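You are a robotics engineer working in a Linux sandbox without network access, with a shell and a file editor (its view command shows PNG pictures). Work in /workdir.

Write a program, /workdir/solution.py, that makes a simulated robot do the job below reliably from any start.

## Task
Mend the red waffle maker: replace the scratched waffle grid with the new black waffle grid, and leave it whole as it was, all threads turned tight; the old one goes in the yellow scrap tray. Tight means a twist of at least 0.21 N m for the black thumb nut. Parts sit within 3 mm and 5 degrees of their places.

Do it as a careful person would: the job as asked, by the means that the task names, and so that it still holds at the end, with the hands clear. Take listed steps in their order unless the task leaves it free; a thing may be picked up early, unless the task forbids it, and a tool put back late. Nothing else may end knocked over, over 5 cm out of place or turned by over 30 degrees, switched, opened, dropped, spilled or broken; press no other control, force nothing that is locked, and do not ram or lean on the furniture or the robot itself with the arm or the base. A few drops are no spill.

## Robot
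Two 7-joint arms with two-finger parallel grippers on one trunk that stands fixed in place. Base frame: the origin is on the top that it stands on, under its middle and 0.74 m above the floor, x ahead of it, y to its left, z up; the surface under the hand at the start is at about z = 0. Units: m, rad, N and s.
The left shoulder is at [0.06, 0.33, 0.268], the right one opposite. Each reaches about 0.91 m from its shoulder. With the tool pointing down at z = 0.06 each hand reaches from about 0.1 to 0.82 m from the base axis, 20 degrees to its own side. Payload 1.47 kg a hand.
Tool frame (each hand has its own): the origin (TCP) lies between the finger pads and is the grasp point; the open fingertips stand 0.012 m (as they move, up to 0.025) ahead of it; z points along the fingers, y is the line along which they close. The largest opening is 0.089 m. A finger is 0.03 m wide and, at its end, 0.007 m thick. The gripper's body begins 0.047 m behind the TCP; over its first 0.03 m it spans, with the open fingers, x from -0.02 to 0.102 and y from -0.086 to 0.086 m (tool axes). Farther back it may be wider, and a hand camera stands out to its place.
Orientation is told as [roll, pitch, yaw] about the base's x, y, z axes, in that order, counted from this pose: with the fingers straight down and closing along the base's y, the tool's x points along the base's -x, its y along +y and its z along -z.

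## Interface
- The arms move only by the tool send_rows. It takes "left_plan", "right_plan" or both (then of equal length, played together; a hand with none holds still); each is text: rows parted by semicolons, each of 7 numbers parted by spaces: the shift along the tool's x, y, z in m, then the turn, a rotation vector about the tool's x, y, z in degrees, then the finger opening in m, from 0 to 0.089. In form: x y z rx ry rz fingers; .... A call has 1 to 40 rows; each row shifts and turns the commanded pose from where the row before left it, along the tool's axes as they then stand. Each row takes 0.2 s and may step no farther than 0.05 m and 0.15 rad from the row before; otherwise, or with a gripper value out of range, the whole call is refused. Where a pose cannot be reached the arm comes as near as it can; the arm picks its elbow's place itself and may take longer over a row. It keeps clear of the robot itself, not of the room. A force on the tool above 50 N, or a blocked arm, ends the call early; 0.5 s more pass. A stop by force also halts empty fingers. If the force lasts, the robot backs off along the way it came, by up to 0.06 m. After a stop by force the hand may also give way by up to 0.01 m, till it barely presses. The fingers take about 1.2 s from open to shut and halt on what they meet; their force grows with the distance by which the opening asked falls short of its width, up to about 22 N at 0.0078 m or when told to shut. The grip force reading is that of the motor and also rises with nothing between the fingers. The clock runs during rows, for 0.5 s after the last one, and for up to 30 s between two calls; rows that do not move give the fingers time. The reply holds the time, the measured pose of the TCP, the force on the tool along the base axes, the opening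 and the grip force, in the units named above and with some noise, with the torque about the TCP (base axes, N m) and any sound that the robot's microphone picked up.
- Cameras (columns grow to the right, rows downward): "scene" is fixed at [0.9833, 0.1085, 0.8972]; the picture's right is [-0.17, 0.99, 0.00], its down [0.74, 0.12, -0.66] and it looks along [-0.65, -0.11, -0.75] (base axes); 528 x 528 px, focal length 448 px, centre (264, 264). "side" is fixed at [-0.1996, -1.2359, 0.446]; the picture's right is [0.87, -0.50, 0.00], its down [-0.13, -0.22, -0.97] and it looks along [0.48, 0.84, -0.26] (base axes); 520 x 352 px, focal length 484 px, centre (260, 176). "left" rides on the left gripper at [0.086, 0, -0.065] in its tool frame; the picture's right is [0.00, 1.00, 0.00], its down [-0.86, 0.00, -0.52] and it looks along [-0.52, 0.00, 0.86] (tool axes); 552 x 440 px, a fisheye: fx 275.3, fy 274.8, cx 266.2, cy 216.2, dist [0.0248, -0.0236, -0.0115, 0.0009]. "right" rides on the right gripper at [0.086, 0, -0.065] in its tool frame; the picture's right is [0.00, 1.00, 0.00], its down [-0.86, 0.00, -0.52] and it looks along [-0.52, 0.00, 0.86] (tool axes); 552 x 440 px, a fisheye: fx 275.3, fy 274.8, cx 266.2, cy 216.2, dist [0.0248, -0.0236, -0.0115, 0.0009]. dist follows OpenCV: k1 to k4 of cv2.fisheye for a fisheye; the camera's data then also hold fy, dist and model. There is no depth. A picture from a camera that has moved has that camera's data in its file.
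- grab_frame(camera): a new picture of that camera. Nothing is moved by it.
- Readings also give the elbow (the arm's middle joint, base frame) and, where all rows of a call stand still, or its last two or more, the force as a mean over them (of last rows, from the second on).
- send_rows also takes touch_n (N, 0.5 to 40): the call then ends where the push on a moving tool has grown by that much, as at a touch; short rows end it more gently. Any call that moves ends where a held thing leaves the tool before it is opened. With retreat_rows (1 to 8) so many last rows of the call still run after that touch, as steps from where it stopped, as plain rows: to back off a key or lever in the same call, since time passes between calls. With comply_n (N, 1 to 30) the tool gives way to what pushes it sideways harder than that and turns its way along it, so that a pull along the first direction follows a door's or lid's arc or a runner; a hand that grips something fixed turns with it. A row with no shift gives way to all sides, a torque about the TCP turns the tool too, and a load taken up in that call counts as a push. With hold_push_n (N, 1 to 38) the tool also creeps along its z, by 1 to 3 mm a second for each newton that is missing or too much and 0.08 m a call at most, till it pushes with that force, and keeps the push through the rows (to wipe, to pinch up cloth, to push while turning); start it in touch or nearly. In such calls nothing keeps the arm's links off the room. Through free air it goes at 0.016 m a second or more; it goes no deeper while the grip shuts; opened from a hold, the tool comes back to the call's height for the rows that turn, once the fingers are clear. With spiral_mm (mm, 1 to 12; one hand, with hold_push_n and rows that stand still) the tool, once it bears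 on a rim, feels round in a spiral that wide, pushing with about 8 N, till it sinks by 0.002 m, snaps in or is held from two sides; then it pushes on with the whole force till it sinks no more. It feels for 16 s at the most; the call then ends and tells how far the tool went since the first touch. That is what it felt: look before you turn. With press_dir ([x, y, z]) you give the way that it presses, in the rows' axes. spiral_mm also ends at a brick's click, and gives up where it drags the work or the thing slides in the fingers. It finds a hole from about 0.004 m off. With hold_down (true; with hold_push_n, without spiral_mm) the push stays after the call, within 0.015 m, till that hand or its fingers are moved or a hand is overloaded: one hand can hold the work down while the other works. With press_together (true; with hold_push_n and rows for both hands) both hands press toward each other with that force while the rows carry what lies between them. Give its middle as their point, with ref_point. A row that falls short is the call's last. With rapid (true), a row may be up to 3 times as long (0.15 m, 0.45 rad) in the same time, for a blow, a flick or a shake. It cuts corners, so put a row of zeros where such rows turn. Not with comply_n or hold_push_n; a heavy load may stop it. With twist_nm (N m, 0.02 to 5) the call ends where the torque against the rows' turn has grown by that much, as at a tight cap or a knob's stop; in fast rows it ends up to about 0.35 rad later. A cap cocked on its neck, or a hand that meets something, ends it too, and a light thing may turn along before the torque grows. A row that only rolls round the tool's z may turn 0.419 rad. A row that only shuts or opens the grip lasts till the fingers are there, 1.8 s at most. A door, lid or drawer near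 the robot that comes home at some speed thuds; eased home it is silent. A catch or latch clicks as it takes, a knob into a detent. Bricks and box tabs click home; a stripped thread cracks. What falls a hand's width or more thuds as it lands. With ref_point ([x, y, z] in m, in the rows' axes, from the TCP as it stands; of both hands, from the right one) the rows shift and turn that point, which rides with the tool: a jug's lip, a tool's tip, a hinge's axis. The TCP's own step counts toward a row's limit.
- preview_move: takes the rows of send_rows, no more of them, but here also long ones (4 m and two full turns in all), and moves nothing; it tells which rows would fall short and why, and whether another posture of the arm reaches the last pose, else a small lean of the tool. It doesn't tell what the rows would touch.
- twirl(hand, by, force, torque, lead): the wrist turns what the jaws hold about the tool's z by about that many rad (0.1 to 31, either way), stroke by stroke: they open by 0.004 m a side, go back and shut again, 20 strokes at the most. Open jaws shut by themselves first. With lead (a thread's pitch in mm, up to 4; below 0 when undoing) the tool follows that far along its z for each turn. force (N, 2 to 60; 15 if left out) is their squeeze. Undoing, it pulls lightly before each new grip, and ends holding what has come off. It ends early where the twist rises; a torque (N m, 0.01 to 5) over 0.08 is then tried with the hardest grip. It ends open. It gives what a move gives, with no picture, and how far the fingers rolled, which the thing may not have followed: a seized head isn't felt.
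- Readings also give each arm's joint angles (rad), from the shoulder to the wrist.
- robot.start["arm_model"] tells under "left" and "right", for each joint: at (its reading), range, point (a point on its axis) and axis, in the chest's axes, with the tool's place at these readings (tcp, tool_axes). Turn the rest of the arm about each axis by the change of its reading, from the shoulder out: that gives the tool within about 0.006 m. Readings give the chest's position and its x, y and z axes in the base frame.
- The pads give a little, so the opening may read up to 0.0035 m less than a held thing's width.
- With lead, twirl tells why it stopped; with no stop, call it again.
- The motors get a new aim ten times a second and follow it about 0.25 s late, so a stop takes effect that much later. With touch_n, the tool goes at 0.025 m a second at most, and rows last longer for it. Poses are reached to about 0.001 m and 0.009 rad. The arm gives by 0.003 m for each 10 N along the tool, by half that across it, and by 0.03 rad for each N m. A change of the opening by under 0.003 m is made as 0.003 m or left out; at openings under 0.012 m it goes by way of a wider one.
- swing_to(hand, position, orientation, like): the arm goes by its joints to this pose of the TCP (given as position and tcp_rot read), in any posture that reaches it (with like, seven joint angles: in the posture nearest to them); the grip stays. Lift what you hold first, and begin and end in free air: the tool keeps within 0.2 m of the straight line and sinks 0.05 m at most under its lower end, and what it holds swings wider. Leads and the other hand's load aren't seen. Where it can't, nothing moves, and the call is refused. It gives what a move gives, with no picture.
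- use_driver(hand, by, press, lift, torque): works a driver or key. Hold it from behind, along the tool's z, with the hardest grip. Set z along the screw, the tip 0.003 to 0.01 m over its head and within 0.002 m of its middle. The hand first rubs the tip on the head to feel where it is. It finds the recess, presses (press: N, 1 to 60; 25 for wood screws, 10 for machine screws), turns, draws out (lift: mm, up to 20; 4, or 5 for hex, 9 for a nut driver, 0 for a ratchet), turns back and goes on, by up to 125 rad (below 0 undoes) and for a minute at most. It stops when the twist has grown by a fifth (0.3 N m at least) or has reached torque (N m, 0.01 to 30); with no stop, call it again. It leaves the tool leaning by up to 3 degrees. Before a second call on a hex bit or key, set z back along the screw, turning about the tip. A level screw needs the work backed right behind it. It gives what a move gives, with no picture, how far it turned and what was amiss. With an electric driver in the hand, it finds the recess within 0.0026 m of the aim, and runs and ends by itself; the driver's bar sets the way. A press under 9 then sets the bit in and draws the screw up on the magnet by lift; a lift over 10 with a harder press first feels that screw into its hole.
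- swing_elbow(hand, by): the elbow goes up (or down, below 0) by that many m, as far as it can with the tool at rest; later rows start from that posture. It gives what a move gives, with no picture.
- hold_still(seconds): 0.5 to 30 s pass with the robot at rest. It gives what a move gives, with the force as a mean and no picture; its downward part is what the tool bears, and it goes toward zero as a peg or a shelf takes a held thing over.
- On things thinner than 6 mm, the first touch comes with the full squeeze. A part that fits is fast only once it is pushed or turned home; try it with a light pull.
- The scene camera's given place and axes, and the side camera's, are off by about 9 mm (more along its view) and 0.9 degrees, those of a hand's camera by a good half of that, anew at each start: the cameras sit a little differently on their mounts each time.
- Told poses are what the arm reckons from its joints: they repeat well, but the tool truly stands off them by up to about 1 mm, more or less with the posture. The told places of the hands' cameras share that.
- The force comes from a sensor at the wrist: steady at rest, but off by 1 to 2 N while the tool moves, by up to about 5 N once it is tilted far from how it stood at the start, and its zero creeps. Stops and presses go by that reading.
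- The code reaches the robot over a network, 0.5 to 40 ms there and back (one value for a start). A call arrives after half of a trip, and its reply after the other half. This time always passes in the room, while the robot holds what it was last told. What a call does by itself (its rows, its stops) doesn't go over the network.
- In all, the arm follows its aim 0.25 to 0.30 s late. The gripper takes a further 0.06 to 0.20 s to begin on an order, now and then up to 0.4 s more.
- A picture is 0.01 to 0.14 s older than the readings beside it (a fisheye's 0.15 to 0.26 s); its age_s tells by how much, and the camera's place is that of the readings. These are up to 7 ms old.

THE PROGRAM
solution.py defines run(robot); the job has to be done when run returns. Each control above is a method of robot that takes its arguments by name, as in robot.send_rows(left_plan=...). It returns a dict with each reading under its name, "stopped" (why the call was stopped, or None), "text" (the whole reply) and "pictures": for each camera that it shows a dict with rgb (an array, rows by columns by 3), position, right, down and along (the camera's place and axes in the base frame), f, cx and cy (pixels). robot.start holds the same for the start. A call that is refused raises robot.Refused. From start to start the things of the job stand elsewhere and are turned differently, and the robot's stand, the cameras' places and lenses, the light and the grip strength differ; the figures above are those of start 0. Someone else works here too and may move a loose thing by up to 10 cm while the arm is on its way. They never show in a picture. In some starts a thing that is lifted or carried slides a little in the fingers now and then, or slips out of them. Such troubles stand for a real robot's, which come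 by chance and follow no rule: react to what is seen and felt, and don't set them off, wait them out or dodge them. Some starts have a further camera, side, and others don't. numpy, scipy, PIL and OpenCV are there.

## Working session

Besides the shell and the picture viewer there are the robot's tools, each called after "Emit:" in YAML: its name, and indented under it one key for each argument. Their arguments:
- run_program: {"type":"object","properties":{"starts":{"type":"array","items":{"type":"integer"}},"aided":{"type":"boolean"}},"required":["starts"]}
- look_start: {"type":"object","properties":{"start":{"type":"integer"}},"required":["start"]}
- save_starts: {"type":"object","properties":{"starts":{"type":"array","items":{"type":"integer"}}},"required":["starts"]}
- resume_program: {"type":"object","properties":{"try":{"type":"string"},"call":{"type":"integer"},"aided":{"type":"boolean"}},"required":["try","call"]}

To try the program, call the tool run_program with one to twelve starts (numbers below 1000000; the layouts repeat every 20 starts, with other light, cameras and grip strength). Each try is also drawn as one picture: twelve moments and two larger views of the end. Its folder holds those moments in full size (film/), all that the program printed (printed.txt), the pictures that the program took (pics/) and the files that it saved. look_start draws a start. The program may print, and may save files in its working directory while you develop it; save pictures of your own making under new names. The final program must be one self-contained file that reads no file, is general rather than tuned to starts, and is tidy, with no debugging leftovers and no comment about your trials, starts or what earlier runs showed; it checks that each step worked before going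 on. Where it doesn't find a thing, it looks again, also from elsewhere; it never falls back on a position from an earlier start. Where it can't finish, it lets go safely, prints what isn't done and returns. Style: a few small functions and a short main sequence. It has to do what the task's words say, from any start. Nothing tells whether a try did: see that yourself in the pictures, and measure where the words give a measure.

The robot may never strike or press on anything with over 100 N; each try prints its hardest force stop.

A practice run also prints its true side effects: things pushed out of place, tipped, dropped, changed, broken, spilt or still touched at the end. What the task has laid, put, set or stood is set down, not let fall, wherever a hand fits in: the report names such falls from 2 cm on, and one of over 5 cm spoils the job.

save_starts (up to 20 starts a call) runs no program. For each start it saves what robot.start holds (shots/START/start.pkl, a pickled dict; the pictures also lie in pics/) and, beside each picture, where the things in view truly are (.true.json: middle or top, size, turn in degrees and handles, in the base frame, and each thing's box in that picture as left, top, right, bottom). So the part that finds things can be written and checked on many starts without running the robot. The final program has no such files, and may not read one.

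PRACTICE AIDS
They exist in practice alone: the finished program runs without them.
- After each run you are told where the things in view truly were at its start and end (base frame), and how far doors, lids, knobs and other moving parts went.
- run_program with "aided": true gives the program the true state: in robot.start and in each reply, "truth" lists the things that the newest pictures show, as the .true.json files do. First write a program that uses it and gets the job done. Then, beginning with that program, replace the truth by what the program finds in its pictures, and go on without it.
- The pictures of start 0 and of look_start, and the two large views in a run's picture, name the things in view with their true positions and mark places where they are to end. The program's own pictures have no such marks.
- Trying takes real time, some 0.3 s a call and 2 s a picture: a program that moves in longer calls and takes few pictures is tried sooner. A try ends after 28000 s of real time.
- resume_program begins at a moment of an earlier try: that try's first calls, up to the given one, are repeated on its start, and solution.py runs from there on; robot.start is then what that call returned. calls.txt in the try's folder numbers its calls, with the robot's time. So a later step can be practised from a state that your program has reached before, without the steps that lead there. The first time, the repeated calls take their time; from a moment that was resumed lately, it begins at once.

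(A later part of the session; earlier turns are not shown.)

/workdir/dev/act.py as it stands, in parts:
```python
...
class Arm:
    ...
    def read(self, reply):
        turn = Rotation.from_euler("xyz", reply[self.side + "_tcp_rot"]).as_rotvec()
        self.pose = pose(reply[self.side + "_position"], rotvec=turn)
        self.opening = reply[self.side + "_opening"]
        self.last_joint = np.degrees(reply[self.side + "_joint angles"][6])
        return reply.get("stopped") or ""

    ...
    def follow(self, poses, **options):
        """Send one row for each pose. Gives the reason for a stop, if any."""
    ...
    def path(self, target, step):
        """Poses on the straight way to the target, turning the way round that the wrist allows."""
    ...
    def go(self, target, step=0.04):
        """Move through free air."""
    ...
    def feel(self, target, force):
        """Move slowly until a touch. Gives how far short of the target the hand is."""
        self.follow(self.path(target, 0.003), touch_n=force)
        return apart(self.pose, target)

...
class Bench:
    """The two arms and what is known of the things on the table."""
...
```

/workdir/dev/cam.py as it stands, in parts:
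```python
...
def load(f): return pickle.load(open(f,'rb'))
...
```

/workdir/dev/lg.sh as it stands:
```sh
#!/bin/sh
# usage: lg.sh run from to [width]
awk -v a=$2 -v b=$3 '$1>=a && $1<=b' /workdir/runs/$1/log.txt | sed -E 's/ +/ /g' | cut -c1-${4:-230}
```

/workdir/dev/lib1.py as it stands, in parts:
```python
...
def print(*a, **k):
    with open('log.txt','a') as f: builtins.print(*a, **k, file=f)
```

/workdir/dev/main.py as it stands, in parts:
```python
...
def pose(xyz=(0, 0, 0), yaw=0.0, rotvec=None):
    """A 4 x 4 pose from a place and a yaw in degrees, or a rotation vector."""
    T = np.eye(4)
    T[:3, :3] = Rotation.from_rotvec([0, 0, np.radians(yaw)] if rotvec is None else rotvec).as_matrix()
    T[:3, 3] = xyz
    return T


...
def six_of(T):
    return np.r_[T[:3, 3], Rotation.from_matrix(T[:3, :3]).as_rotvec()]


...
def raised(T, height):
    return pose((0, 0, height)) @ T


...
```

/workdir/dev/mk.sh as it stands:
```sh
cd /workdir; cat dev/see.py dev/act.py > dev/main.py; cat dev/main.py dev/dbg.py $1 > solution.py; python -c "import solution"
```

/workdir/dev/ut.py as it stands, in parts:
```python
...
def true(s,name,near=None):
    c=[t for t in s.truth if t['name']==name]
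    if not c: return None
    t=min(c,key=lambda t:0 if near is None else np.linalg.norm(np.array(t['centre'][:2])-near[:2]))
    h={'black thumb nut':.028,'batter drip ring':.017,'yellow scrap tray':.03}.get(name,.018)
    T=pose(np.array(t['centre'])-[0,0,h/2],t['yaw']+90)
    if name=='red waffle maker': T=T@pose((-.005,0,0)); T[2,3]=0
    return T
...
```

View /workdir/tmp/m.png

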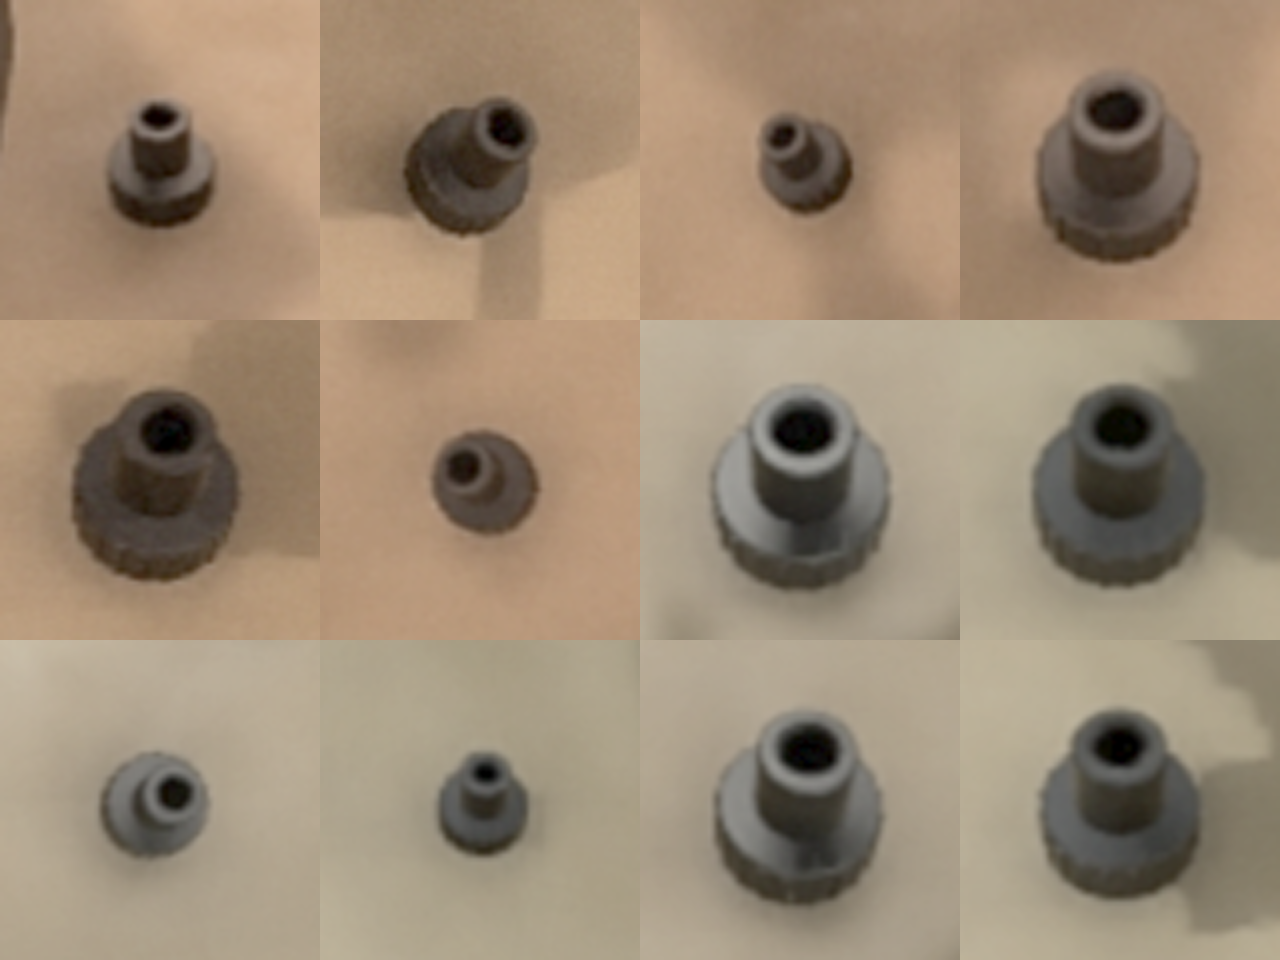

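```bash
cd /workdir && python - <<'E'
import json,glob
for s in range(20):
    d={}
    for f in glob.glob(f'shots/{s}/**/*.true.json',recursive=True):
        j=json.load(open(f)); j=j if isinstance(j,list) else j.get('things',j)
        for t in j: d.setdefault(t['name'],t)
    g=lambda n:(d[n].get('centre') or d[n].get('middle'))[:2] if n in d else None
    print(s,g('scratched waffle grid'),g('black waffle grid'),g('yellow scrap tray'),d['yellow scrap tray'].get('yaw'),d['red waffle maker']['size'])
E
dev/lg.sh 014_start0 292 312; dev/lg.sh 014_start14 217 224
```

```text
0 [0.365, 0.0] [0.381, 0.38] [0.282, -0.316] -105.0 [0.27, 0.234, 0.11]
1 [0.365, 0.0] [0.265, 0.328] [0.265, -0.309] -93.0 [0.27, 0.234, 0.11]
2 [0.365, 0.0] [0.247, 0.348] [0.328, -0.326] -102.0 [0.27, 0.234, 0.11]
3 [0.365, -0.05] [0.385, 0.291] [0.294, -0.347] -94.0 [0.27, 0.234, 0.11]
4 [0.365, 0.05] [0.359, 0.358] [0.3, -0.281] -89.0 [0.27, 0.234, 0.11]
5 [0.365, -0.1] [0.334, 0.229] [0.345, -0.457] -69.0 [0.27, 0.234, 0.11]
6 [0.365, -0.2] [0.243, 0.145] [0.337, -0.522] -100.0 [0.27, 0.234, 0.11]
7 [0.315, -0.25] [0.198, 0.108] [0.181, -0.557] -94.0 [0.27, 0.234, 0.11]
8 [0.365, -0.3] [0.213, 0.025] [0.204, -0.621] -62.0 [0.27, 0.234, 0.11]
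9 [0.315, 0.0] [0.35, 0.306] [0.274, -0.318] -101.0 [0.27, 0.234, 0.11]
10 [0.365, 0.0] [0.311, 0.359] [0.304, -0.327] -70.0 [0.27, 0.234, 0.11]
11 [0.315, -0.05] [0.254, 0.318] [0.326, -0.361] -101.0 [0.27, 0.234, 0.11]
12 [0.365, 0.0] [0.274, 0.388] [0.304, -0.349] -110.0 [0.27, 0.234, 0.11]
13 [0.365, -0.1] [0.399, 0.284] [0.327, -0.413] -97.0 [0.27, 0.234, 0.11]
14 [0.365, 0.05] [0.399, 0.366] [0.334, -0.279] -100.0 [0.27, 0.234, 0.11]
15 [0.315, 0.05] [0.379, 0.406] [0.273, -0.297] -84.0 [0.27, 0.234, 0.11]
16 [0.365, 0.0] [0.28, 0.381] [0.285, -0.331] -96.0 [0.27, 0.234, 0.11]
17 [0.365, -0.1] [0.233, 0.152] [0.257, -0.427] -95.0 [0.27, 0.234, 0.11]
18 [0.315, 0.0] [0.361, 0.256] [0.321, -0.358] -85.0 [0.27, 0.234, 0.11]
19 [0.365, 0.0] [0.348, 0.334] [0.343, -0.337] -64.0 [0.27, 0.234, 0.11]
 292 788.7 . send_rows left [0.2752, -0.0008, 0.1087] [-2.5 -0.7 90.3] F [-0.2, -0.7, -2.0] op 0.005 q [ 1.7 -0.08 -0.69 2.49 -0.15 0.7 -0.44] {'touch_n': 4} >> ["stopped in row 13 (left hand): the force on the tool changed by as 
 292 788.7 lower -> 0.0109
 293 806.7 . send_rows left [0.2735, 0.0015, 0.0966] [-4. 0. 89.2] F [0.8, -0.9, 8.4] op 0.005 q [ 1.64 -0.07 -0.63 2.54 -0.17 0.63 -0.44] {'hold_push_n': 6, 'spiral_mm': 3} >> ['the left tool went since the first touch: [-0.0024,
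 293 806.7 check_load ()
 294 807.5 . send_rows left [0.2735, 0.0015, 0.0965] [-4. 0. 89.2] F [0.9, -1.0, 8.4] op 0.005 q [ 1.64 -0.07 -0.63 2.54 -0.17 0.63 -0.44] 
 295 807.5 PIC 62 checkload <0.2735 0.0015 0.0965 y89.2 t4.0>
 295 807.5 TRUE black waffle grid [0.365, 0.0, 0.071] 90.0 0
 295 807.5 TRUE batter drip ring [0.364, 0.001, 0.082] -90.0 4
 295 807.5 find RING (p062) (<0.3697 0.0037 0.0734 y-0.6 t1.7> 0.7297) 0.1s
 295 807.5 carry (<0.3653 0.0008 0.0680 y0.6 t0.0>)
 296 808.8 . send_rows left [0.2754, -0.0001, 0.1317] [-4.1 0.1 88.6] F [7.6, -10.4, -6.0] op 0.0068 q [ 1.62 -0.16 -0.6 2.5 -0.22 0.75 -0.41] 
 297 809.8 . send_rows left [0.2761, 0.0002, 0.1357] [-4.4 0.1 88.7] F [15.3, -13.0, -8.5] op 0.0068 q [ 1.62 -0.17 -0.6 2.49 -0.23 0.76 -0.4 ] 
 298 810.8 . send_rows left [0.2701, 0.0021, 0.1368] [-3.6 -0.2 89.1] F [4.7, -8.5, -3.6] op 0.005 q [ 1.62 -0.18 -0.59 2.5 -0.22 0.78 -0.39] 
 299 811.7 . send_rows left [0.2675, 0.0005, 0.1343] [-2.3 -0.2 90.5] F [-0.3, -2.3, -1.6] op 0.005 q [ 1.62 -0.17 -0.6 2.49 -0.18 0.78 -0.4 ] 
 300 812.7 . send_rows left [0.2694, -0.0018, 0.1355] [-1.9 0. 90.6] F [-2.2, 0.3, -1.6] op 0.005 q [ 1.62 -0.16 -0.6 2.48 -0.17 0.79 -0.41] 
 300 812.7 check_load ()
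 301 813.5 . send_rows left [0.2694, -0.0019, 0.1356] [-1.9 -0.1 90.6] F [-2.5, 1.1, -1.5] op 0.005 q [ 1.62 -0.16 -0.6 2.48 -0.17 0.79 -0.41] 
 302 813.5 PIC 63 checkload <0.2694 -0.0019 0.1356 y90.6 t1.9>
 302 813.5 TRUE black waffle grid [0.364, 0.001, 0.071] 90.0 0
 302 813.5 TRUE batter drip ring [0.358, -0.002, 0.098] -85.0 7
 302 813.5 find RING (p063) (<0.3580 -0.0036 0.1032 y0.7 t3.4> 0.3812) 0.1s
 302 813.5 SETBACK the drip ring sits askew in the fingers
 302 813.5 recover ()
 302 813.5 carry (<0.5807 0.2713 -0.0003 y0.9 t0.1>)
 303 814.6 . send_rows left [0.2694, -0.0019, 0.1357] [-1.9 -0.1 90.6] F [-2.7, 1.0, -1.4] op 0.005 q [ 1.62 -0.16 -0.6 2.48 -0.17 0.79 -0.41] 
 304 817.7 . send_rows left [0.2687, 0.2662, 0.1357] [-2. 0. 90.8] F [-0.3, -0.7, -1.7] op 0.0047 q [ 0.95 -1.11 -0.69 2.98 -0.68 1.21 -0.71] 
 305 820.3 . send_rows left [0.4845, 0.2672, 0.1358] [-2.1 0.3 90.9] F [-0.7, -0.5, -1.7] op 0.0043 q [ 1.68 -0.39 -1.49 2.34 -0.53 0.86 -1.01] 
 305 820.3 check_load ()
 306 821.0 . send_rows left [0.4845, 0.2675, 0.1354] [-2.1 0.3 90.9] F [-0.5, -0.7, -1.8] op 0.0043 q [ 1.68 -0.39 -1.49 2.34 -0.53 0.86 -1.01] 
 307 821.0 PIC 64 checkload <0.4845 0.2675 0.1354 y90.9 t2.1>
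 307 821.0 TRUE batter drip ring [0.557, 0.241, 0.059] -93.0 35
 307 821.0 find RING (p064) (<0.5815 0.2763 0.1156 y1.1 t4.1> 0.1558) 0.1s
 307 821.0 SETBACK the drip ring sits askew in the fingers
 307 821.0 lower (<0.5807 0.2713 -0.0003 y0.9 t0.1>)
 308 822.2 . send_rows left [0.4843, 0.2675, 0.136] [-2.6 0.7 90.9] F [-0.4, -0.4, -1.9] op 0.0043 q [ 1.66 -0.4 -1.48 2.35 -0.54 0.85 -1.01] 
 309 827.6 . send_rows left [0.485, 0.2665, 0.0592] [-2.5 0.7 90.9] F [-0.2, -0.2, -0.5] op 0.0 q [ 2.05 -0.45 -1.93 2.39 -0.7 0.66 -0.9 ] {'touch_n': 4} >> ['stopped in row 26 (left hand): the held thing left the tool; the comman
 309 827.6 lower -> 0.0336
 309 827.6 release ()
 310 829.4 . send_rows left [0.4851, 0.2664, 0.0592] [-2.5 0.7 90.9] F [-0.1, -0.3, -0.4] op 0.014 q [ 2.05 -0.45 -1.93 2.39 -0.7 0.66 -0.9 ] 
 311 831.2 . send_rows left [0.485, 0.2669, 0.1194] [-2.5 0.7 90.9] F [-0.4, -0.7, -0.4] op 0.014 q [ 1.74 -0.39 -1.58 2.37 -0.55 0.8 -1. ] 
 311 831.2 close_look (drip ring)
 312 831.9 . send_rows left [0.4849, 0.2669, 0.1192] [-2.5 0.7 90.9] F [-0.3, -0.7, -0.4] op 0.014 q [ 1.75 -0.39 -1.58 2.37 -0.55 0.8 -1. ] 
 217 690.3 . send_rows right [0.3652, 0.0499, 0.0962] [ 0.1 0. -89.4] F [0.0, 0.3, -0.1] op 0.0272 q [ 0.38 0.28 0.53 2.15 -0.2 0.76 -0.54] {'touch_n': 3} 
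 217 690.3 reach_for -> <0.3343 -0.2797 0.0040 y-9.4 t0.0>
 218 692.1 . send_rows right [0.3653, 0.0499, 0.0962] [ 0.1 0. -89.4] F [-0.3, -0.1, -0.1] op 0.0216 q [ 0.38 0.28 0.53 2.15 -0.2 0.76 -0.54] 
 219 694.5 . send_rows right [0.3655, 0.0494, 0.1265] [ 0.1 0. -89.4] F [0.0, 0.2, -4.2] op 0.0216 q [ 0.36 0.22 0.55 2.12 -0.15 0.84 -0.58] 
 219 694.5 check_load ()
 220 695.3 . send_rows right [0.3654, 0.0494, 0.1263] [ 0.1 0. -89.4] F [-0.1, 0.3, -4.3] op 0.0216 q [ 0.36 0.22 0.55 2.12 -0.15 0.84 -0.58] 
 221 695.3 PIC 47 checkload <0.3654 0.0494 0.1263 y-89.4 t0.1>
 221 695.3 TRUE scratched waffle grid [0.365, 0.049, 0.101] -90.0 0
 221 695.3 find GRID (p047) (<0.3654 0.0490 0.0918 y0.5 t0.2> 0.8020) 0.2s
 221 695.3 pick_up -> <0.3343 -0.2797 0.0040 y-9.4 t0.0>
 221 695.3 carry (<0.3343 -0.2797 0.0040 y-9.4 t0.0>)
 222 696.5 . send_rows right [0.3648, 0.0495, 0.1447] [ 0.2 0.1 -89.4] F [-0.1, 0.0, -0.1] op 0.0 q [ 0.35 0.18 0.56 2.11 -0.13 0.88 -0.6 ] >> ['stopped in row 2 (right hand): the held thing left the tool; the commanded pose is no
 222 696.5 SETBACK stopped in row 2 (right hand): the held thing left the tool; the commanded pose is now the measured one
 222 696.5 recover ()
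 223 698.1 . send_rows right [0.3649, 0.0496, 0.1449] [ 0.2 0.1 -89.4] F [0.0, 0.2, -0.1] op 0.006 q [ 0.35 0.18 0.56 2.1 -0.13 0.88 -0.6 ] 
 224 699.1 . send_rows right [0.3646, 0.0491, 0.1702] [ 0.2 0.1 -89.4] F [-0.1, 0.2, -0.1] op 0.006 q [ 0.35 0.14 0.57 2.08 -0.09 0.95 -0.62] 
 224 699.1 move_once (scratched grid scrap tray <0.0000 0.0000 0.0040 y0.0 t0.0> False)
 224 699.1 choose_grip (scratched grid <0.3343 -0.2797 0.0040 y-9.4 t0.0>)
 224 699.1 choose_grip -> (right <0.0000 0.0000 0.0342 y180.0 t0.0> <0.3343 -0.2797 0.0040 y-9.4 t0.0>)
 224 699.1 inspect (scrap tray)
```

```bash
cd /workdir && dev/lg.sh 014_start0 262 293 200 | grep -vE "accept|spot|look_past"; for d in runs/013* runs/014*; do echo $d; grep -E "find MAKER|lower ->|spiral|slip_over" $d/log.txt | sed -E 's/ +/ /g' | cut -c1-110; done
```

```text
 262 750.2 . send_rows left [0.3653, 0.0016, 0.0955] [0. 0.7 0.1] F [-0.2, -0.4, -3.7] op 0.022 q [ 2.66 -0.6 -1.77 2.24 -0.75 0.93 -1.78] 
 263 750.2 PIC 55 checkload <0.3653 0.0016 0.0955 y0.1 t0.7>
 263 750.2 TRUE black waffle grid [0.364, 0.001, 0.071] 90.0 0
 263 750.2 find GRID (p055) (<0.3649 0.0017 0.0616 y-179.4 t0.4> 0.7197) 0.2s
 263 750.2 release ()
 264 752.2 . send_rows left [0.3648, 0.0011, 0.0958] [0. 0.7 0.1] F [-0.3, -0.4, -0.3] op 0.0274 q [ 2.66 -0.6 -1.77 2.24 -0.75 0.93 -1.78] 
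 265 753.9 . send_rows left [0.365, 0.0008, 0.1548] [-0.1 0.7 0.1] F [-0.4, -0.3, -0.3] op 0.0274 q [ 2.51 -0.56 -1.56 2.19 -0.65 1.06 -1.84] 
 265 753.9 close_look (new grid)
 266 754.7 . send_rows left [0.365, 0.0008, 0.1547] [-0.1 0.7 0.1] F [-0.5, -0.4, -0.2] op 0.0274 q [ 2.51 -0.56 -1.56 2.19 -0.65 1.06 -1.84] 
 267 754.7 PIC 56 closelook <0.3650 0.0008 0.1547 y0.1 t0.7>
 267 754.7 TRUE black waffle grid [0.364, 0.0, 0.071] 90.0 0
 267 754.7 find GRID (p056) (<0.3653 0.0007 0.0612 y-179.5 t0.5> 0.7389) 0.2s
 267 754.7 close_look -> True
 267 754.7 release -> True
 267 754.7 move (drip ring waffle maker <0.0000 0.0000 0.0680 y0.0 t0.0> True)
 267 754.7 persist (g drip ring waffle maker <0.0000 0.0000 0.0680 y0.0 t0.0> True)
 267 754.7 move_once (drip ring waffle maker <0.0000 0.0000 0.0680 y0.0 t0.0> True)
 267 754.7 choose_grip (drip ring <0.3652 0.0008 0.0680 y0.5 t0.0>)
 267 754.7 choose_grip -> (left <-0.0903 0.0000 0.0295 y90.0 t0.0> <0.3652 0.0008 0.0680 y0.5 t0.0>)
 267 754.7 inspect (waffle maker)
 268 755.9 . send_rows left [0.3651, 0.0006, 0.1703] [-0.1 0.7 0.1] F [-0.5, -0.4, -0.5] op 0.0274 q [ 2.48 -0.56 -1.52 2.17 -0.62 1.1 -1.85] 
 269 757.3 . send_rows left [0.3652, 0.0005, 0.2096] [-0.2 0. 19.8] F [-0.1, -0.3, -0.3] op 0.0886 q [ 2.37 -0.46 -1.4 2.13 -0.5 1.15 -1.58] 
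 270 758.0 . send_rows left [0.3652, 0.0003, 0.2096] [-0.2 0.1 19.8] F [-0.2, -0.3, -0.4] op 0.0886 q [ 2.38 -0.46 -1.4 2.13 -0.5 1.15 -1.58] 
 271 758.0 PIC 57 inspect <0.3652 0.0003 0.2096 y19.8 t0.2>
 271 758.0 TRUE black waffle grid [0.364, 0.0, 0.071] 90.0 0
 271 758.0 find MAKER (p057) (<0.3653 0.0008 0.0000 y0.6 t0.0> 0.7674) 0.1s
 271 758.0 pick_up (drip ring <0.3653 0.0008 0.0680 y0.6 t0.0>)
 271 758.0 reach_for (drip ring <0.3653 0.0008 0.0680 y0.6 t0.0>)
 271 758.0 choose_grip (drip ring <0.3653 0.0008 0.0680 y0.6 t0.0>)
 271 758.0 choose_grip -> (left <-0.0903 0.0000 0.0295 y90.0 t0.0> <0.3653 0.0008 0.0680 y0.6 t0.0>)
 272 760.2 . send_rows left [0.3652, 0.0001, 0.2101] [-0.2 0.1 20.1] F [-0.4, -0.3, -0.4] op 0.014 q [ 2.37 -0.46 -1.4 2.13 -0.5 1.15 -1.58] 
 273 763.0 . send_rows left [0.3643, 0.2698, 0.171] [-0.2 0. 91.2] F [-0.3, -0.4, -0.2] op 0.014 q [ 1.24 -0.84 -0.94 2.62 -0.71 1.2 -0.76] 
 274 764.5 . send_rows left [0.4902, 0.2708, 0.1711] [-0.2 -0.1 91.2] F [-0.3, -0.5, -0.2] op 0.014 q [ 1.7 -0.55 -1.43 2.23 -0.63 1.09 -0.93] 
 275 765.9 . send_rows left [0.49, 0.2703, 0.09] [-0.2 0. 91.2] F [-0.2, -0.6, -0.1] op 0.014 q [ 1.92 -0.55 -1.74 2.31 -0.74 0.87 -0.87] 
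 275 765.9 close_look (drip ring)
 276 766.7 . send_rows left [0.49, 0.2702, 0.0901] [-0.2 -0.1 91.2] F [-0.3, -0.6, -0.1] op 0.014 q [ 1.92 -0.55 -1.74 2.31 -0.74 0.87 -0.87] 
 277 766.7 PIC 58 closelook <0.4900 0.2702 0.0901 y91.2 t0.3>
 277 766.7 TRUE batter drip ring [0.581, 0.269, 0.009] -89.0 0
 277 766.7 find RING (p058) (<0.5807 0.2713 -0.0003 y0.9 t0.1> 0.7801) 0.1s
 277 766.7 close_look -> True
 278 767.8 . send_rows left [0.4898, 0.2702, 0.0649] [ 0.3 0. 90.7] F [-0.3, -0.5, -0.1] op 0.014 q [ 2. -0.59 -1.85 2.31 -0.8 0.83 -0.85] 
 279 770.8 . send_rows left [0.4899, 0.2697, 0.0302] [ 0.3 0. 90.7] F [-0.3, -0.3, -0.5] op 0.014 q [ 2.11 -0.64 -1.98 2.31 -0.9 0.77 -0.78] {'touch_n': 3} 
 279 770.8 reach_for -> <0.3653 0.0008 0.0680 y0.6 t0.0>
 280 772.5 . send_rows left [0.4898, 0.2696, 0.0302] [-0.2 -0.1 90.6] F [-0.4, -0.5, -0.3] op 0.005 q [ 2.11 -0.64 -1.98 2.32 -0.91 0.76 -0.78] 
 281 774.9 . send_rows left [0.4897, 0.2704, 0.0599] [ 0.1 -0.1 90.7] F [-0.5, -0.7, -2.1] op 0.005 q [ 2.01 -0.6 -1.87 2.32 -0.83 0.82 -0.83] 
 281 774.9 check_load ()
 282 775.6 . send_rows left [0.4897, 0.2704, 0.0599] [ 0.1 -0.1 90.7] F [-0.4, -0.6, -2.2] op 0.005 q [ 2.01 -0.6 -1.87 2.32 -0.83 0.82 -0.83] 
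 283 775.6 PIC 59 checkload <0.4897 0.2704 0.0599 y90.7 t0.2>
 283 775.6 TRUE batter drip ring [0.579, 0.271, 0.036] -89.0 2
 283 775.6 find RING (p059) (<0.5790 0.2728 0.0273 y0.9 t1.8> 0.7839) 0.1s
 283 775.6 pick_up -> <0.3653 0.0008 0.0680 y0.6 t0.0>
 283 775.6 carry (<0.3653 0.0008 0.0680 y0.6 t0.0>)
 284 777.4 . send_rows left [0.4897, 0.2702, 0.1401] [ 0. -0.1 90.7] F [-0.3, -0.1, -2.1] op 0.005 q [ 1.77 -0.54 -1.54 2.27 -0.65 1. -0.93] 
 285 780.0 . send_rows left [0.2747, 0.27, 0.1397] [-1.9 0.2 90.3] F [-0.5, -0.6, -2.1] op 0.005 q [ 0.99 -1.12 -0.74 2.95 -0.72 1.24 -0.7 ] 
 286 782.9 . send_rows left [0.2756, -0.0012, 0.1398] [-2. 0. 90.3] F [-0.2, -0.1, -2.2] op 0.005 q [ 1.7 -0.17 -0.69 2.46 -0.19 0.8 -0.41] 
 286 782.9 check_load ()
 287 783.7 . send_rows left [0.2756, -0.0008, 0.1398] [-2. -0.1 90.3] F [-0.2, -0.3, -2.4] op 0.005 q [ 1.7 -0.17 -0.69 2.46 -0.19 0.8 -0.41] 
 288 783.7 PIC 60 checkload <0.2756 -0.0008 0.1398 y90.3 t2.0>
 288 783.7 TRUE black waffle grid [0.364, 0.0, 0.071] 90.0 0
 288 783.7 TRUE batter drip ring [0.365, -0.001, 0.118] -90.0 0
 288 783.7 find RING (p060) (<0.3656 0.0011 0.1093 y0.5 t0.6> 0.7456) 0.1s
 289 784.6 . send_rows left [0.2756, -0.0008, 0.1398] [-2. -0.1 90.3] F [-0.2, -0.2, -2.2] op 0.005 q [ 1.7 -0.17 -0.69 2.46 -0.19 0.8 -0.41] 
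 290 784.6 PIC 61 lookpastload <0.2756 -0.0008 0.1398 y90.3 t2.0>
 290 784.6 TRUE black waffle grid [0.364, 0.0, 0.071] 90.0 0
 290 784.6 TRUE batter drip ring [0.365, -0.001, 0.118] -90.0 0
 290 784.6 slip_over_studs (<0.3653 0.0008 0.0680 y0.6 t0.0>)
 290 784.6 lower (<0.3653 0.0008 0.0680 y0.6 t0.0>)
 291 785.6 . send_rows left [0.2753, -0.0018, 0.1393] [-2.1 -0.6 90.3] F [-0.4, -0.3, -2.0] op 0.005 q [ 1.7 -0.16 -0.69 2.45 -0.19 0.81 -0.41] 
 292 788.7 . send_rows left [0.2752, -0.0008, 0.1087] [-2.5 -0.7 90.3] F [-0.2, -0.7, -2.0] op 0.005 q [ 1.7 -0.08 -0.69 2.49 -0.15 0.7 -0.44] {'touch_n': 4} >> ["stopped in row 13 (left hand): the fo
 292 788.7 lower -> 0.0109
 293 806.7 . send_rows left [0.2735, 0.0015, 0.0966] [-4. 0. 89.2] F [0.8, -0.9, 8.4] op 0.005 q [ 1.64 -0.07 -0.63 2.54 -0.17 0.63 -0.44] {'hold_push_n': 6, 'spiral_mm': 3} >> ['the left tool went si
 293 806.7 check_load ()
runs/013_start3
 60 116.0 find MAKER (p014) (<0.3648 -0.0497 0.0000 y-0.2 t0.0> 0.7112) 0.1s
 103 352.0 lower -> 0.0016
 115 368.4 find MAKER (p026) (<0.3648 -0.0498 0.0000 y-0.2 t0.0> 0.7204) 0.1s
 158 601.4 lower -> 0.0010
 197 670.0 lower -> 0.0019
 231 717.7 lower -> 0.0005
 243 746.4 find MAKER (p050) (<0.3636 -0.0492 0.0000 y-0.1 t0.0> 0.8056) 0.1s
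 262 772.7 slip_over_studs (<0.3636 -0.0492 0.0620 y-0.1 t0.0>)
 264 776.9 lower -> 0.0178
 265 784.4 . send_rows left [0.3649, -0.0492, 0.0963] [0. 0.6 0.1] F [-1.3, 0.8, -0.7] op 0.0215 q [ 1.73 0.37
 275 792.8 find MAKER (p057) (<0.3640 -0.0490 0.0000 y-0.1 t0.0> 0.8046) 0.1s
 294 821.5 slip_over_studs (<0.3640 -0.0490 0.0680 y-0.1 t0.0>)
 296 825.8 lower -> 0.0054
 297 834.0 . send_rows left [0.2728, -0.047, 0.0974] [-2.7 1.1 89.7] F [1.3, 0.5, -0.7] op 0.0051 q [ 1.39 0.0
 307 843.6 find MAKER (p064) (<0.3640 -0.0491 0.0000 y-0.1 t0.0> 0.6763) 0.1s
 327 869.4 slip_over_studs (<0.3642 0.0609 0.0790 y-0.1 t0.0>)
 329 872.3 lower -> 0.0009
 381 1100.4 find MAKER (p081) (<0.3640 -0.0491 0.0000 y-0.1 t0.0> 0.6991) 0.1s
 401 1126.3 slip_over_studs (<0.3637 -0.1591 0.0790 y-0.1 t0.0>)
 403 1129.3 lower -> 0.0014
runs/014_start0
 58 87.5 find MAKER (p014) (<0.3652 0.0003 0.0000 y0.1 t0.0> 0.7108) 0.1s
 101 330.8 lower -> 0.0028
 113 347.2 find MAKER (p026) (<0.3652 0.0002 0.0000 y0.1 t0.0> 0.7201) 0.1s
 156 589.0 lower -> 0.0020
 195 655.5 lower -> 0.0007
 229 704.2 lower -> -0.0006
 240 718.7 find MAKER (p050) (<0.3652 0.0008 0.0000 y0.5 t0.0> 0.7788) 0.1s
 259 744.1 slip_over_studs (<0.3652 0.0008 0.0620 y-179.5 t0.0>)
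 261 749.5 lower -> -0.0001
 271 758.0 find MAKER (p057) (<0.3653 0.0008 0.0000 y0.6 t0.0> 0.7674) 0.1s
 290 784.6 slip_over_studs (<0.3653 0.0008 0.0680 y0.6 t0.0>)
 292 788.7 lower -> 0.0109
 293 806.7 . send_rows left [0.2735, 0.0015, 0.0966] [-4. 0. 89.2] F [0.8, -0.9, 8.4] op 0.005 q [ 1.64 -0.07 
 309 827.6 lower -> 0.0336
 319 840.1 find MAKER (p066) (<0.3650 0.0009 0.0000 y0.5 t0.0> 0.7790) 0.1s
 340 866.7 slip_over_studs (<0.3650 0.0009 0.0680 y0.5 t0.0>)
 342 870.8 lower -> 0.0117
 343 874.0 . send_rows left [0.2728, -0.0011, 0.0985] [-4.1 -0.6 90.1] F [-0.7, -0.2, 0.4] op 0.005 q [ 1.55 -
 351 881.8 lower -> 0.0115
 352 885.1 . send_rows left [0.274, -0.0008, 0.1021] [-4.5 2.1 90.7] F [-1.3, 0.1, 2.0] op 0.0058 q [ 1.52 -0.
 360 893.4 lower -> 0.0128
 361 896.4 . send_rows left [0.2753, 0.0015, 0.0977] [-0.5 1.1 89.5] F [0.3, -0.3, -1.6] op 0.005 q [ 1.5 -0.0
 371 906.3 find MAKER (p078) (<0.3651 0.0007 0.0000 y0.5 t0.0> 0.6432) 0.1s
 391 932.5 slip_over_studs (<0.3642 0.1107 0.0790 y0.5 t0.0>)
 393 935.4 lower -> 0.0016
 445 1163.4 find MAKER (p095) (<0.3652 0.0007 0.0000 y0.5 t0.0> 0.6626) 0.1s
 465 1189.5 slip_over_studs (<0.3663 -0.1093 0.0790 y0.5 t0.0>)
 467 1192.3 lower -> 0.0059
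 468 1198.5 . send_rows left [0.3653, -0.1095, 0.1216] [ 0. 0.2 90.6] F [-0.5, -0.5, 0.0] op 0.0274 q [ 0.63 0
runs/014_start1
 59 88.2 find MAKER (p014) (<0.3653 0.0005 0.0000 y0.0 t0.0> 0.7134) 0.3s
 102 326.9 lower -> 0.0018
 114 343.5 find MAKER (p026) (<0.3654 0.0006 0.0000 y0.0 t0.0> 0.7261) 0.1s
 157 579.9 lower -> 0.0017
 212 669.8 lower -> 0.0008
runs/014_start14
 58 90.0 find MAKER (p014) (<0.3652 0.0502 0.0000 y0.5 t0.0> 0.6821) 0.2s
 101 336.3 lower -> 0.0012
 113 353.2 find MAKER (p026) (<0.3649 0.0501 0.0000 y0.5 t0.0> 0.6830) 0.1s
 156 590.8 lower -> 0.0012
 198 666.0 lower -> 0.0069
 253 741.8 lower -> -0.0004
 264 756.8 find MAKER (p055) (<0.3646 0.0498 0.0000 y-0.2 t0.0> 0.7687) 0.1s
 283 782.3 slip_over_studs (<0.3646 0.0498 0.0620 y-0.2 t0.0>)
 285 787.7 lower -> 0.0002
 295 796.3 find MAKER (p062) (<0.3645 0.0499 0.0000 y-0.2 t0.0> 0.7632) 0.1s
 314 825.2 slip_over_studs (<0.3645 0.0499 0.0680 y-0.2 t0.0>)
 316 830.1 lower -> 0.0014
 329 847.5 find MAKER (p069) (<0.3653 0.0501 0.0000 y0.5 t0.0> 0.6676) 0.1s
 349 874.2 slip_over_studs (<0.3643 0.1601 0.0790 y0.5 t0.0>)
 351 877.2 lower -> 0.0012
 406 1110.2 find MAKER (p086) (<0.3646 0.0500 0.0000 y-0.1 t0.0> 0.6451) 0.1s
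 426 1136.9 slip_over_studs (<0.3644 -0.0600 0.0790 y-0.1 t0.0>)
 428 1140.2 lower -> 0.0017
runs/014_start2
 58 86.0 find MAKER (p014) (<0.3664 -0.0001 0.0000 y-0.6 t0.0> 0.7201) 0.1s
 101 321.7 lower -> 0.0040
 113 337.7 find MAKER (p026) (<0.3667 0.0002 0.0000 y-0.6 t0.0> 0.7216) 0.1s
 156 571.0 lower -> 0.0023
 195 636.6 lower -> 0.0013
 229 684.1 lower -> 0.0004
 240 698.4 find MAKER (p050) (<0.3650 -0.0004 0.0000 y0.5 t0.0> 0.7954) 0.1s
 259 723.9 slip_over_studs (<0.3650 -0.0004 0.0620 y0.5 t0.0>)
 261 729.2 lower -> -0.0009
 271 738.5 find MAKER (p057) (<0.3652 0.0000 0.0000 y0.5 t0.0> 0.7725) 0.1s
 286 759.7 find MAKER (p059) (<0.3653 0.0002 0.0000 y0.5 t0.0> 0.7751) 0.1s
 313 793.6 slip_over_studs (<0.3653 0.0002 0.0680 y0.5 t0.0>)
 315 798.3 lower -> 0.0009
 325 808.1 find MAKER (p068) (<0.3655 -0.0002 0.0000 y0.5 t0.0> 0.6526) 0.1s
 345 833.7 slip_over_studs (<0.3646 0.1098 0.0790 y0.5 t0.0>)
 347 836.6 lower -> 0.0011
 399 1058.1 find MAKER (p085) (<0.3653 -0.0003 0.0000 y0.5 t0.0> 0.6754) 0.1s
 419 1083.6 slip_over_studs (<0.3662 -0.1103 0.0790 y0.5 t0.0>)
 421 1086.3 lower -> 0.0045
 422 1091.9 . send_rows left [0.365, -0.1101, 0.121] [ 0. 0.2 90.8] F [-0.3, -0.8, 0.1] op 0.0273 q [ 1.6 0.43
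runs/014_start5
 58 92.2 find MAKER (p014) (<0.3651 -0.0998 0.0000 y-0.5 t0.0> 0.6949) 0.3s
 101 331.5 lower -> 0.0014
 113 348.0 find MAKER (p026) (<0.3651 -0.1000 0.0000 y-0.5 t0.0> 0.6988) 0.1s
 156 587.2 lower -> 0.0019
 195 653.9 lower -> 0.0013
 227 701.4 lower -> -0.0003
 237 717.4 find MAKER (p050) (<0.3650 -0.0996 0.0000 y-0.3 t0.0> 0.7565) 0.1s
 257 747.7 find MAKER (p053) (<0.3699 -0.0977 0.0000 y-2.3 t0.0> 0.6263) 0.1s
 279 776.9 slip_over_studs (<0.3699 -0.0977 0.0620 y-2.3 t0.0>)
 281 782.3 lower -> 0.0003
 291 790.6 find MAKER (p062) (<0.3700 -0.0977 0.0000 y-2.2 t0.0> 0.7990) 0.1s
 310 816.8 slip_over_studs (<0.3700 -0.0977 0.0680 y-2.2 t0.0>)
 312 821.7 lower -> 0.0006
 322 831.6 find MAKER (p069) (<0.3637 -0.0984 0.0060 y-2.2 t0.0> 0.6652) 0.1s
 380 915.6 find MAKER (p082) (<0.3702 -0.0981 0.0000 y-2.4 t0.0> 0.7164) 0.1s
 446 1009.6 find MAKER (p099) (<0.3704 -0.0980 0.0000 y-2.4 t0.0> 0.7067) 0.1s
 512 1102.6 find MAKER (p116) (<0.3703 -0.0981 0.0000 y-2.4 t0.0> 0.7090) 0.1s
 578 1196.0 find MAKER (p133) (<0.3701 -0.0982 0.0000 y-2.4 t0.0> 0.7032) 0.1s
 644 1289.0 find MAKER (p150) (<0.3702 -0.0982 0.0000 y-2.4 t0.0> 0.7137) 0.1s
runs/014_start7
 58 96.7 find MAKER (p014) (<0.3164 -0.2497 0.0000 y0.3 t0.0> 0.7105) 0.1s
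 101 337.3 lower -> 0.0013
 116 361.3 find MAKER (p026) (<0.3150 -0.2494 0.0000 y0.5 t0.0> 0.6974) 0.1s
 161 593.2 lower -> 0.0014
 200 662.0 lower -> 0.0013
 232 712.2 lower -> -0.0005
 241 727.9 find MAKER (p050) (<0.3149 -0.2496 0.0000 y0.6 t0.0> 0.8157) 0.1s
 260 758.1 find MAKER (p053) (<0.3149 -0.2497 0.0000 y0.6 t0.0> 0.8146) 0.1s
 274 779.4 find MAKER (p055) (<0.3149 -0.2496 0.0000 y0.6 t0.0> 0.8151) 0.1s
 286 799.9 find MAKER (p056) (<0.3150 -0.2497 0.0000 y0.6 t0.0> 0.8213) 0.1s
 298 820.6 find MAKER (p057) (<0.3149 -0.2496 0.0000 y0.6 t0.0> 0.8182) 0.1s
 310 841.4 find MAKER (p058) (<0.3151 -0.2497 0.0000 y0.6 t0.0> 0.8172) 0.1s
```

```bash
cd /workdir && cat > tmp/x1.py <<'E'

def run(robot):
    b=Bench(robot); a=b.left
    def e(T): 
        d=six_of(inv(pose(T[:3,3]))@a.pose@inv(T)@pose(T[:3,3])); return np.r_[d[:3]*1000,np.degrees(d[3:])].round(2)
    rng=np.random.default_rng(0)
    for k in range(4):
        T=pose((0.3+0.05*k,0.3,0.2),90)
        a.go(pose((0.35,0.15,0.25),rng.uniform(40,140))); a.go(T); print('arrive',e(T))
        for i in range(3): a.go(T); print(' again',e(T))
        for i in range(1,5):
            U=raised(T,-0.012*i); a.feel(U,5); print(' feel',e(U))
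        for i in range(3):
            a.aim=a.pose; a.go(U); print(' corr',e(U))
        for i in range(5,8):
            U=raised(T,-0.012*i); a.aim=a.pose; a.feel(U,5); print(' feelcorr',e(U))
    for p in ((0.3,0.3,0.2),(0.36,0.0,0.25),(0.36,0.58,0.25),(0.5,0.3,0.2),(0.27,0.3,0.15),(0.36,0.1,0.25)):
        a.go(pose(p,90)); r=robot.send_rows(left_plan='0 0 0 0 0 0 0.089'); print(p,r['left_joint angles'],r['left_elbow'],r['clock'])
        r=robot.swing_elbow(hand='left',by=0.2); a.read(r); print('  ->',r['left_joint angles'],r['left_elbow'],r['clock'],e(pose(p,90)),[l for l in r['text'].split('\n') if not l.startswith(('left_','right_','chest','clock'))]); a.aim=a.pose
E
sh dev/mk.sh tmp/x1.py
```

```text
(no output)
```

Emit:
run_program:
  starts: [0]
  aided: true

```text
start 0: the program ran to its end; ended at 108 s after 79 calls; force stops 0; side effects: none; picture: runs/015_start0/film.png
truly, at the start (base frame, m): black waffle grid middle [0.381, 0.38, 0.009], turned -170.0 degrees; batter drip ring middle [0.365, 0.0, 0.077], turned -90.0 degrees; black thumb nut middle [0.365, 0.11, 0.085], turned -90.0 degrees; black thumb nut middle [0.365, -0.11, 0.085], turned -90.0 degrees; scratched waffle grid middle [0.365, 0.0, 0.071], turned -90.0 degrees; scrap top [0.282, -0.316, 0.004], turned -105.0 degrees; red waffle maker lid middle [0.52, 0.0, 0.206], turned to 112.0 degrees (shut 0.0, open 112.0); waffle maker leaflet middle [0.617, -0.237, 0.133], turned -88.0 degrees; red waffle maker middle [0.37, 0.0, 0.055], turned -90.0 degrees; yellow scrap tray middle [0.282, -0.316, 0.015], turned -105.0 degrees
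truly, at the end (base frame, m): black waffle grid middle [0.381, 0.38, 0.009], turned -170.0 degrees; batter drip ring middle [0.365, 0.0, 0.077], turned -90.0 degrees; black thumb nut middle [0.365, 0.11, 0.085], turned -90.0 degrees; black thumb nut middle [0.365, -0.11, 0.085], turned -90.0 degrees; scratched waffle grid middle [0.365, 0.0, 0.071], turned -90.0 degrees; scrap top [0.282, -0.316, 0.004], turned -105.0 degrees; red waffle maker lid middle [0.52, 0.0, 0.206], turned to 112.0 degrees (shut 0.0, open 112.0); red waffle maker middle [0.37, 0.0, 0.055], turned -90.0 degrees; waffle maker leaflet middle [0.617, -0.237, 0.133], turned -88.0 degrees; yellow scrap tray middle [0.282, -0.316, 0.015], turned -105.0 degrees
truly, parts that move: red waffle maker lid turns from 0 (shut) to 112 (open) degrees: 112 at the start, 112 to 112 on the way, 112 at the end
-0.6   0.2   0.1  -0.29  0.4  -0.1 ]
 feelcorr [-0.2   0.6   0.4  -0.   -0.06 -0.1 ]
 feelcorr [-0.    0.4  -0.4  -0.   -0.06 -0.1 ]
arrive [ 0.6   0.5  -0.1   0.11  0.11  0.07]
 again [ 0.2   0.1  -0.2   0.23  0.11  0.01]
 again [-0.4   0.   -0.2   0.23  0.11  0.01]
 again [-0.5   0.   -0.2   0.23  0.11  0.01]
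 feel [-0.2   0.    0.1   0.23  0.23  0.01]
 feel [-0.4  -0.8   0.6  -0.17 -0.4   0.01]
 feel [-0.7  -0.6   0.7  -0.17 -0.4   0.01]
 feel [-0.3  -0.1  -0.2  -0.17 -0.4   0.01]
 corr [-0.1   0.   -0.1   0.17  0.17  0.07]
 corr [ 0.7  -0.1   1.1   0.17  0.17  0.01]
 corr [-0.2  -0.1  -0.1  -0.29  0.11  0.01]
 feelcorr [-0.1  -0.1  -0.6   0.34 -0.17  0.01]
 feelcorr [-0.1   0.1  -0.1  -0.23  0.17  0.01]
 feelcorr [-0.1   0.   -0.1  -0.17 -0.23  0.01]
(0.3, 0.3, 0.2) [0.857, -1.012, -0.607, 2.756, -0.522, 1.34, -0.935] [-0.0651, 0.5201, 0.4601] 84.4
  -> [0.11, -0.827, 0.016, 2.787, 0.009, 1.183, -1.452] [-0.1189, 0.349, 0.5051] 85.9 [-0.3  -0.2  -0.5   0.23  0.06  0.01] ['left hand out of reach, approached as far as the arm can: row 1']
(0.36, 0.0, 0.25) [0.307, -0.106, 0.504, 2.077, 0.056, 1.159, -0.78] [0.0661, 0.3009, 0.5639] 89.0
  -> [0.307, -0.106, 0.504, 2.075, 0.056, 1.159, -0.78] [0.0661, 0.3009, 0.5639] 89.9 [0.2  0.1  1.1  0.   0.   0.13] ['left hand out of reach, approached as far as the arm can: row 1']
(0.36, 0.58, 0.25) [-0.129, -0.325, -0.51, 2.262, -0.168, 1.171, -2.119] [0.0071, 0.3491, 0.56] 95.4
  -> [-0.129, -0.325, -0.51, 2.262, -0.168, 1.171, -2.119] [0.0071, 0.3491, 0.56] 96.2 [-0.1  -0.5   0.4  -0.11 -0.11  0.13] ['left hand out of reach, approached as far as the arm can: row 1']
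(0.5, 0.3, 0.2) [0.168, -0.066, -0.096, 2.203, -0.009, 1.005, -1.497] [0.093, 0.3287, 0.5639] 99.5
  -> [0.168, -0.066, -0.096, 2.203, -0.009, 1.005, -1.497] [0.093, 0.3287, 0.5639] 100.4 [-1.4  -1.1  -1.1   0.    0.   -0.33] ['left hand out of reach, approached as far as the arm can: row 1']
(0.27, 0.3, 0.15) [0.178, -0.934, -0.04, 2.978, -0.037, 1.096, -1.405] [-0.141, 0.3681, 0.485] 103.1
  -> [0.178, -0.934, -0.04, 2.979, -0.037, 1.096, -1.405] [-0.141, 0.3681, 0.485] 104.0 [ 0.2   0.3   0.2   0.    0.   -0.33] ['left hand out of reach, approached as far as the arm can: row 1']
(0.36, 0.1, 0.25) [0.33, -0.335, 0.29, 2.3, 0.099, 1.168, -1.0] [0.009, 0.3319, 0.561] 106.9
  -> [0.33, -0.335, 0.29, 2.299, 0.099, 1.168, -1.0] [0.009, 0.3319, 0.561] 107.8 [0.7  0.4  0.2  0.23 0.   0.3 ] ['left hand out of reach, approached as far as the arm can: row 1']
```

```bash
cd /workdir && head -42 runs/015_start0/printed.txt; sed -n 1,34p runs/015_start0/log.txt | cut -c1-170
```

```text
arrive [-0.3  -0.6   0.    0.11 -0.11  0.18]
 again [-0.4  -0.6  -0.1   0.11 -0.11  0.18]
 again [ 0.5   0.7  -0.2   0.11 -0.11  0.18]
 again [ 0.5   0.7  -0.2   0.11 -0.11  0.18]
 feel [ 0.2   0.1   0.4  -0.29 -0.11 -0.27]
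 feel [-0.1  -0.6   0.4  -0.29 -0.17 -0.27]
 feel [ 0.2  -0.5   0.3   0.17 -0.11  0.24]
 feel [-0.2  -0.3  -0.1   0.17  0.    0.24]
 corr [-0.1  -0.3  -0.1   0.12  0.4  -0.27]
 corr [ 0.1   0.1   0.2  -0.29 -0.23  0.18]
 corr [ 0.1   0.2   0.2   0.17 -0.12 -0.27]
 feelcorr [ 0.3   0.2   0.1  -0.34 -0.    0.13]
 feelcorr [-0.2   0.4   0.2   0.17  0.11  0.18]
 feelcorr [-0.3   0.    0.2   0.23 -0.   -0.33]
arrive [-0.4   0.4   0.3  -0.23  0.11 -0.1 ]
 again [-0.3  -0.3  -0.4  -0.11  0.11 -0.1 ]
 again [-0.3  -0.3  -0.3  -0.11  0.11 -0.1 ]
 again [ 0.7   0.   -0.4  -0.11  0.11 -0.1 ]
 feel [ 0.2  -0.3  -0.1  -0.11  0.11 -0.1 ]
 feel [ 0.2   0.1   0.2  -0.11  0.11 -0.1 ]
 feel [ 0.2  0.1 -0.1 -0.  -0.4 -0.1]
 feel [-0.1   0.5  -0.1  -0.   -0.29 -0.1 ]
 corr [ 0.4  -0.7  -0.    0.4   0.17  0.41]
 corr [ 0.    0.3  -0.   -0.11  0.11 -0.1 ]
 corr [ 0.1   0.3   0.1  -0.11  0.11 -0.1 ]
 feelcorr [-0.4  -0.2   0.3  -0.   -0.29 -0.1 ]
 feelcorr [ 0.2  -0.6  -0.4  -0.06  0.17 -0.1 ]
 feelcorr [ 0.4   0.4   0.1  -0.06  0.29 -0.1 ]
arrive [ 0.2   0.7  -0.5  -0.11  0.11  0.18]
 again [ 0.2   0.5  -0.5  -0.11  0.11  0.07]
 again [ 0.2   0.5  -0.5  -0.11  0.11  0.07]
 again [ 0.2   0.5  -0.5  -0.11  0.11  0.07]
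 feel [-0.2   0.3  -0.1   0.   -0.29  0.18]
 feel [ 0.   -0.1  -0.5   0.   -0.29  0.18]
 feel [ 0.    0.2  -0.6   0.   -0.29  0.18]
 feel [-0.5  -0.1  -0.2   0.4   0.29  0.13]
 corr [ 0.5   0.3  -0.1  -0.29 -0.11 -0.22]
 corr [-0.7   0.3   0.2   0.29 -0.12 -0.22]
 corr [ 0.7  -0.7  -0.2  -0.17 -0.23  0.3 ]
 feelcorr [-0.6   0.2   0.1  -0.29  0.4  -0.1 ]
 feelcorr [-0.2   0.6   0.4  -0.   -0.06 -0.1 ]
 feelcorr [-0.    0.4  -0.4  -0.   -0.06 -0.1 ]sed: can't read runs/015_start0/log.txt: No such file or directory
```

```bash
cd /workdir && sed -n 286,293p runs/014_start0/calls.txt | cut -c1-100; cat > tmp/x2.py <<'E'

def run(robot):
    last={}
    class R:
        start=dict(robot.start); Refused=robot.Refused
        def __getattr__(s,n):
            def c(**k): r=getattr(robot,n)(**k); last.update(r); return r
            return c
    if 'arm_model' not in R.start: R.start['arm_model']=_pk.load(open('/workdir/shots/0/start.pkl','rb'))['arm_model']
    a=Arm(R(),'left'); a.fingers=0
    G=pose((0.365,0,0.068)); 
    H=pose((0.2753,-0.0003,0.0985),rotvec=Rotation.from_euler('xyz',[-2,0,90],degrees=True).as_rotvec()); ih=inv(G)@H
    def tr():
        r=robot.grab_frame(camera='left'); return [(t['centre'],t['yaw'],t['tilt']) for t in r['truth'] if 'ring' in t['name']]
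    for off in [(0,0,0),(0,1,0),(0,-1,0),(0,2,0),(0,-2,0),(1,0,0),(-1,0,0),(2,0,0),(-2,0,0),(0,0,.5),(0,0,-.5),(0,0,1),(0,0,-1),(0,0,0)]:
        T=G@pose((off[0]/1000,off[1]/1000,0),off[2])@ih
        a.go(raised(T,0.024)); f0=np.array(last['left_ft_force']); t0=np.array(last['left_wrist_torque'])
        s=a.follow(a.path(raised(T,0.005),0.001),touch_n=1.5)
        d=six_of(inv(G)@a.pose@inv(ih))
        print(off,'got',(d[:3]*1000).round(1),np.degrees(d[3:]).round(1),'F',(np.array(last['left_ft_force'])-f0).round(1),'T',(np.array(last['left_wrist_torque'])-t0).round(2),bool(s))
        a.go(raised(a.aim,0.024-d[2]),0.004)
    print(tr(),a.pose[:3,3])
E
sh dev/mk.sh tmp/x2.py
```

```text
286 782.9 s send_rows
287 783.7 s send_rows
288 783.7 s grab_frame
289 784.6 s send_rows
290 784.6 s grab_frame
291 785.6 s send_rows
292 788.7 s send_rows
293 806.7 s send_rows
```

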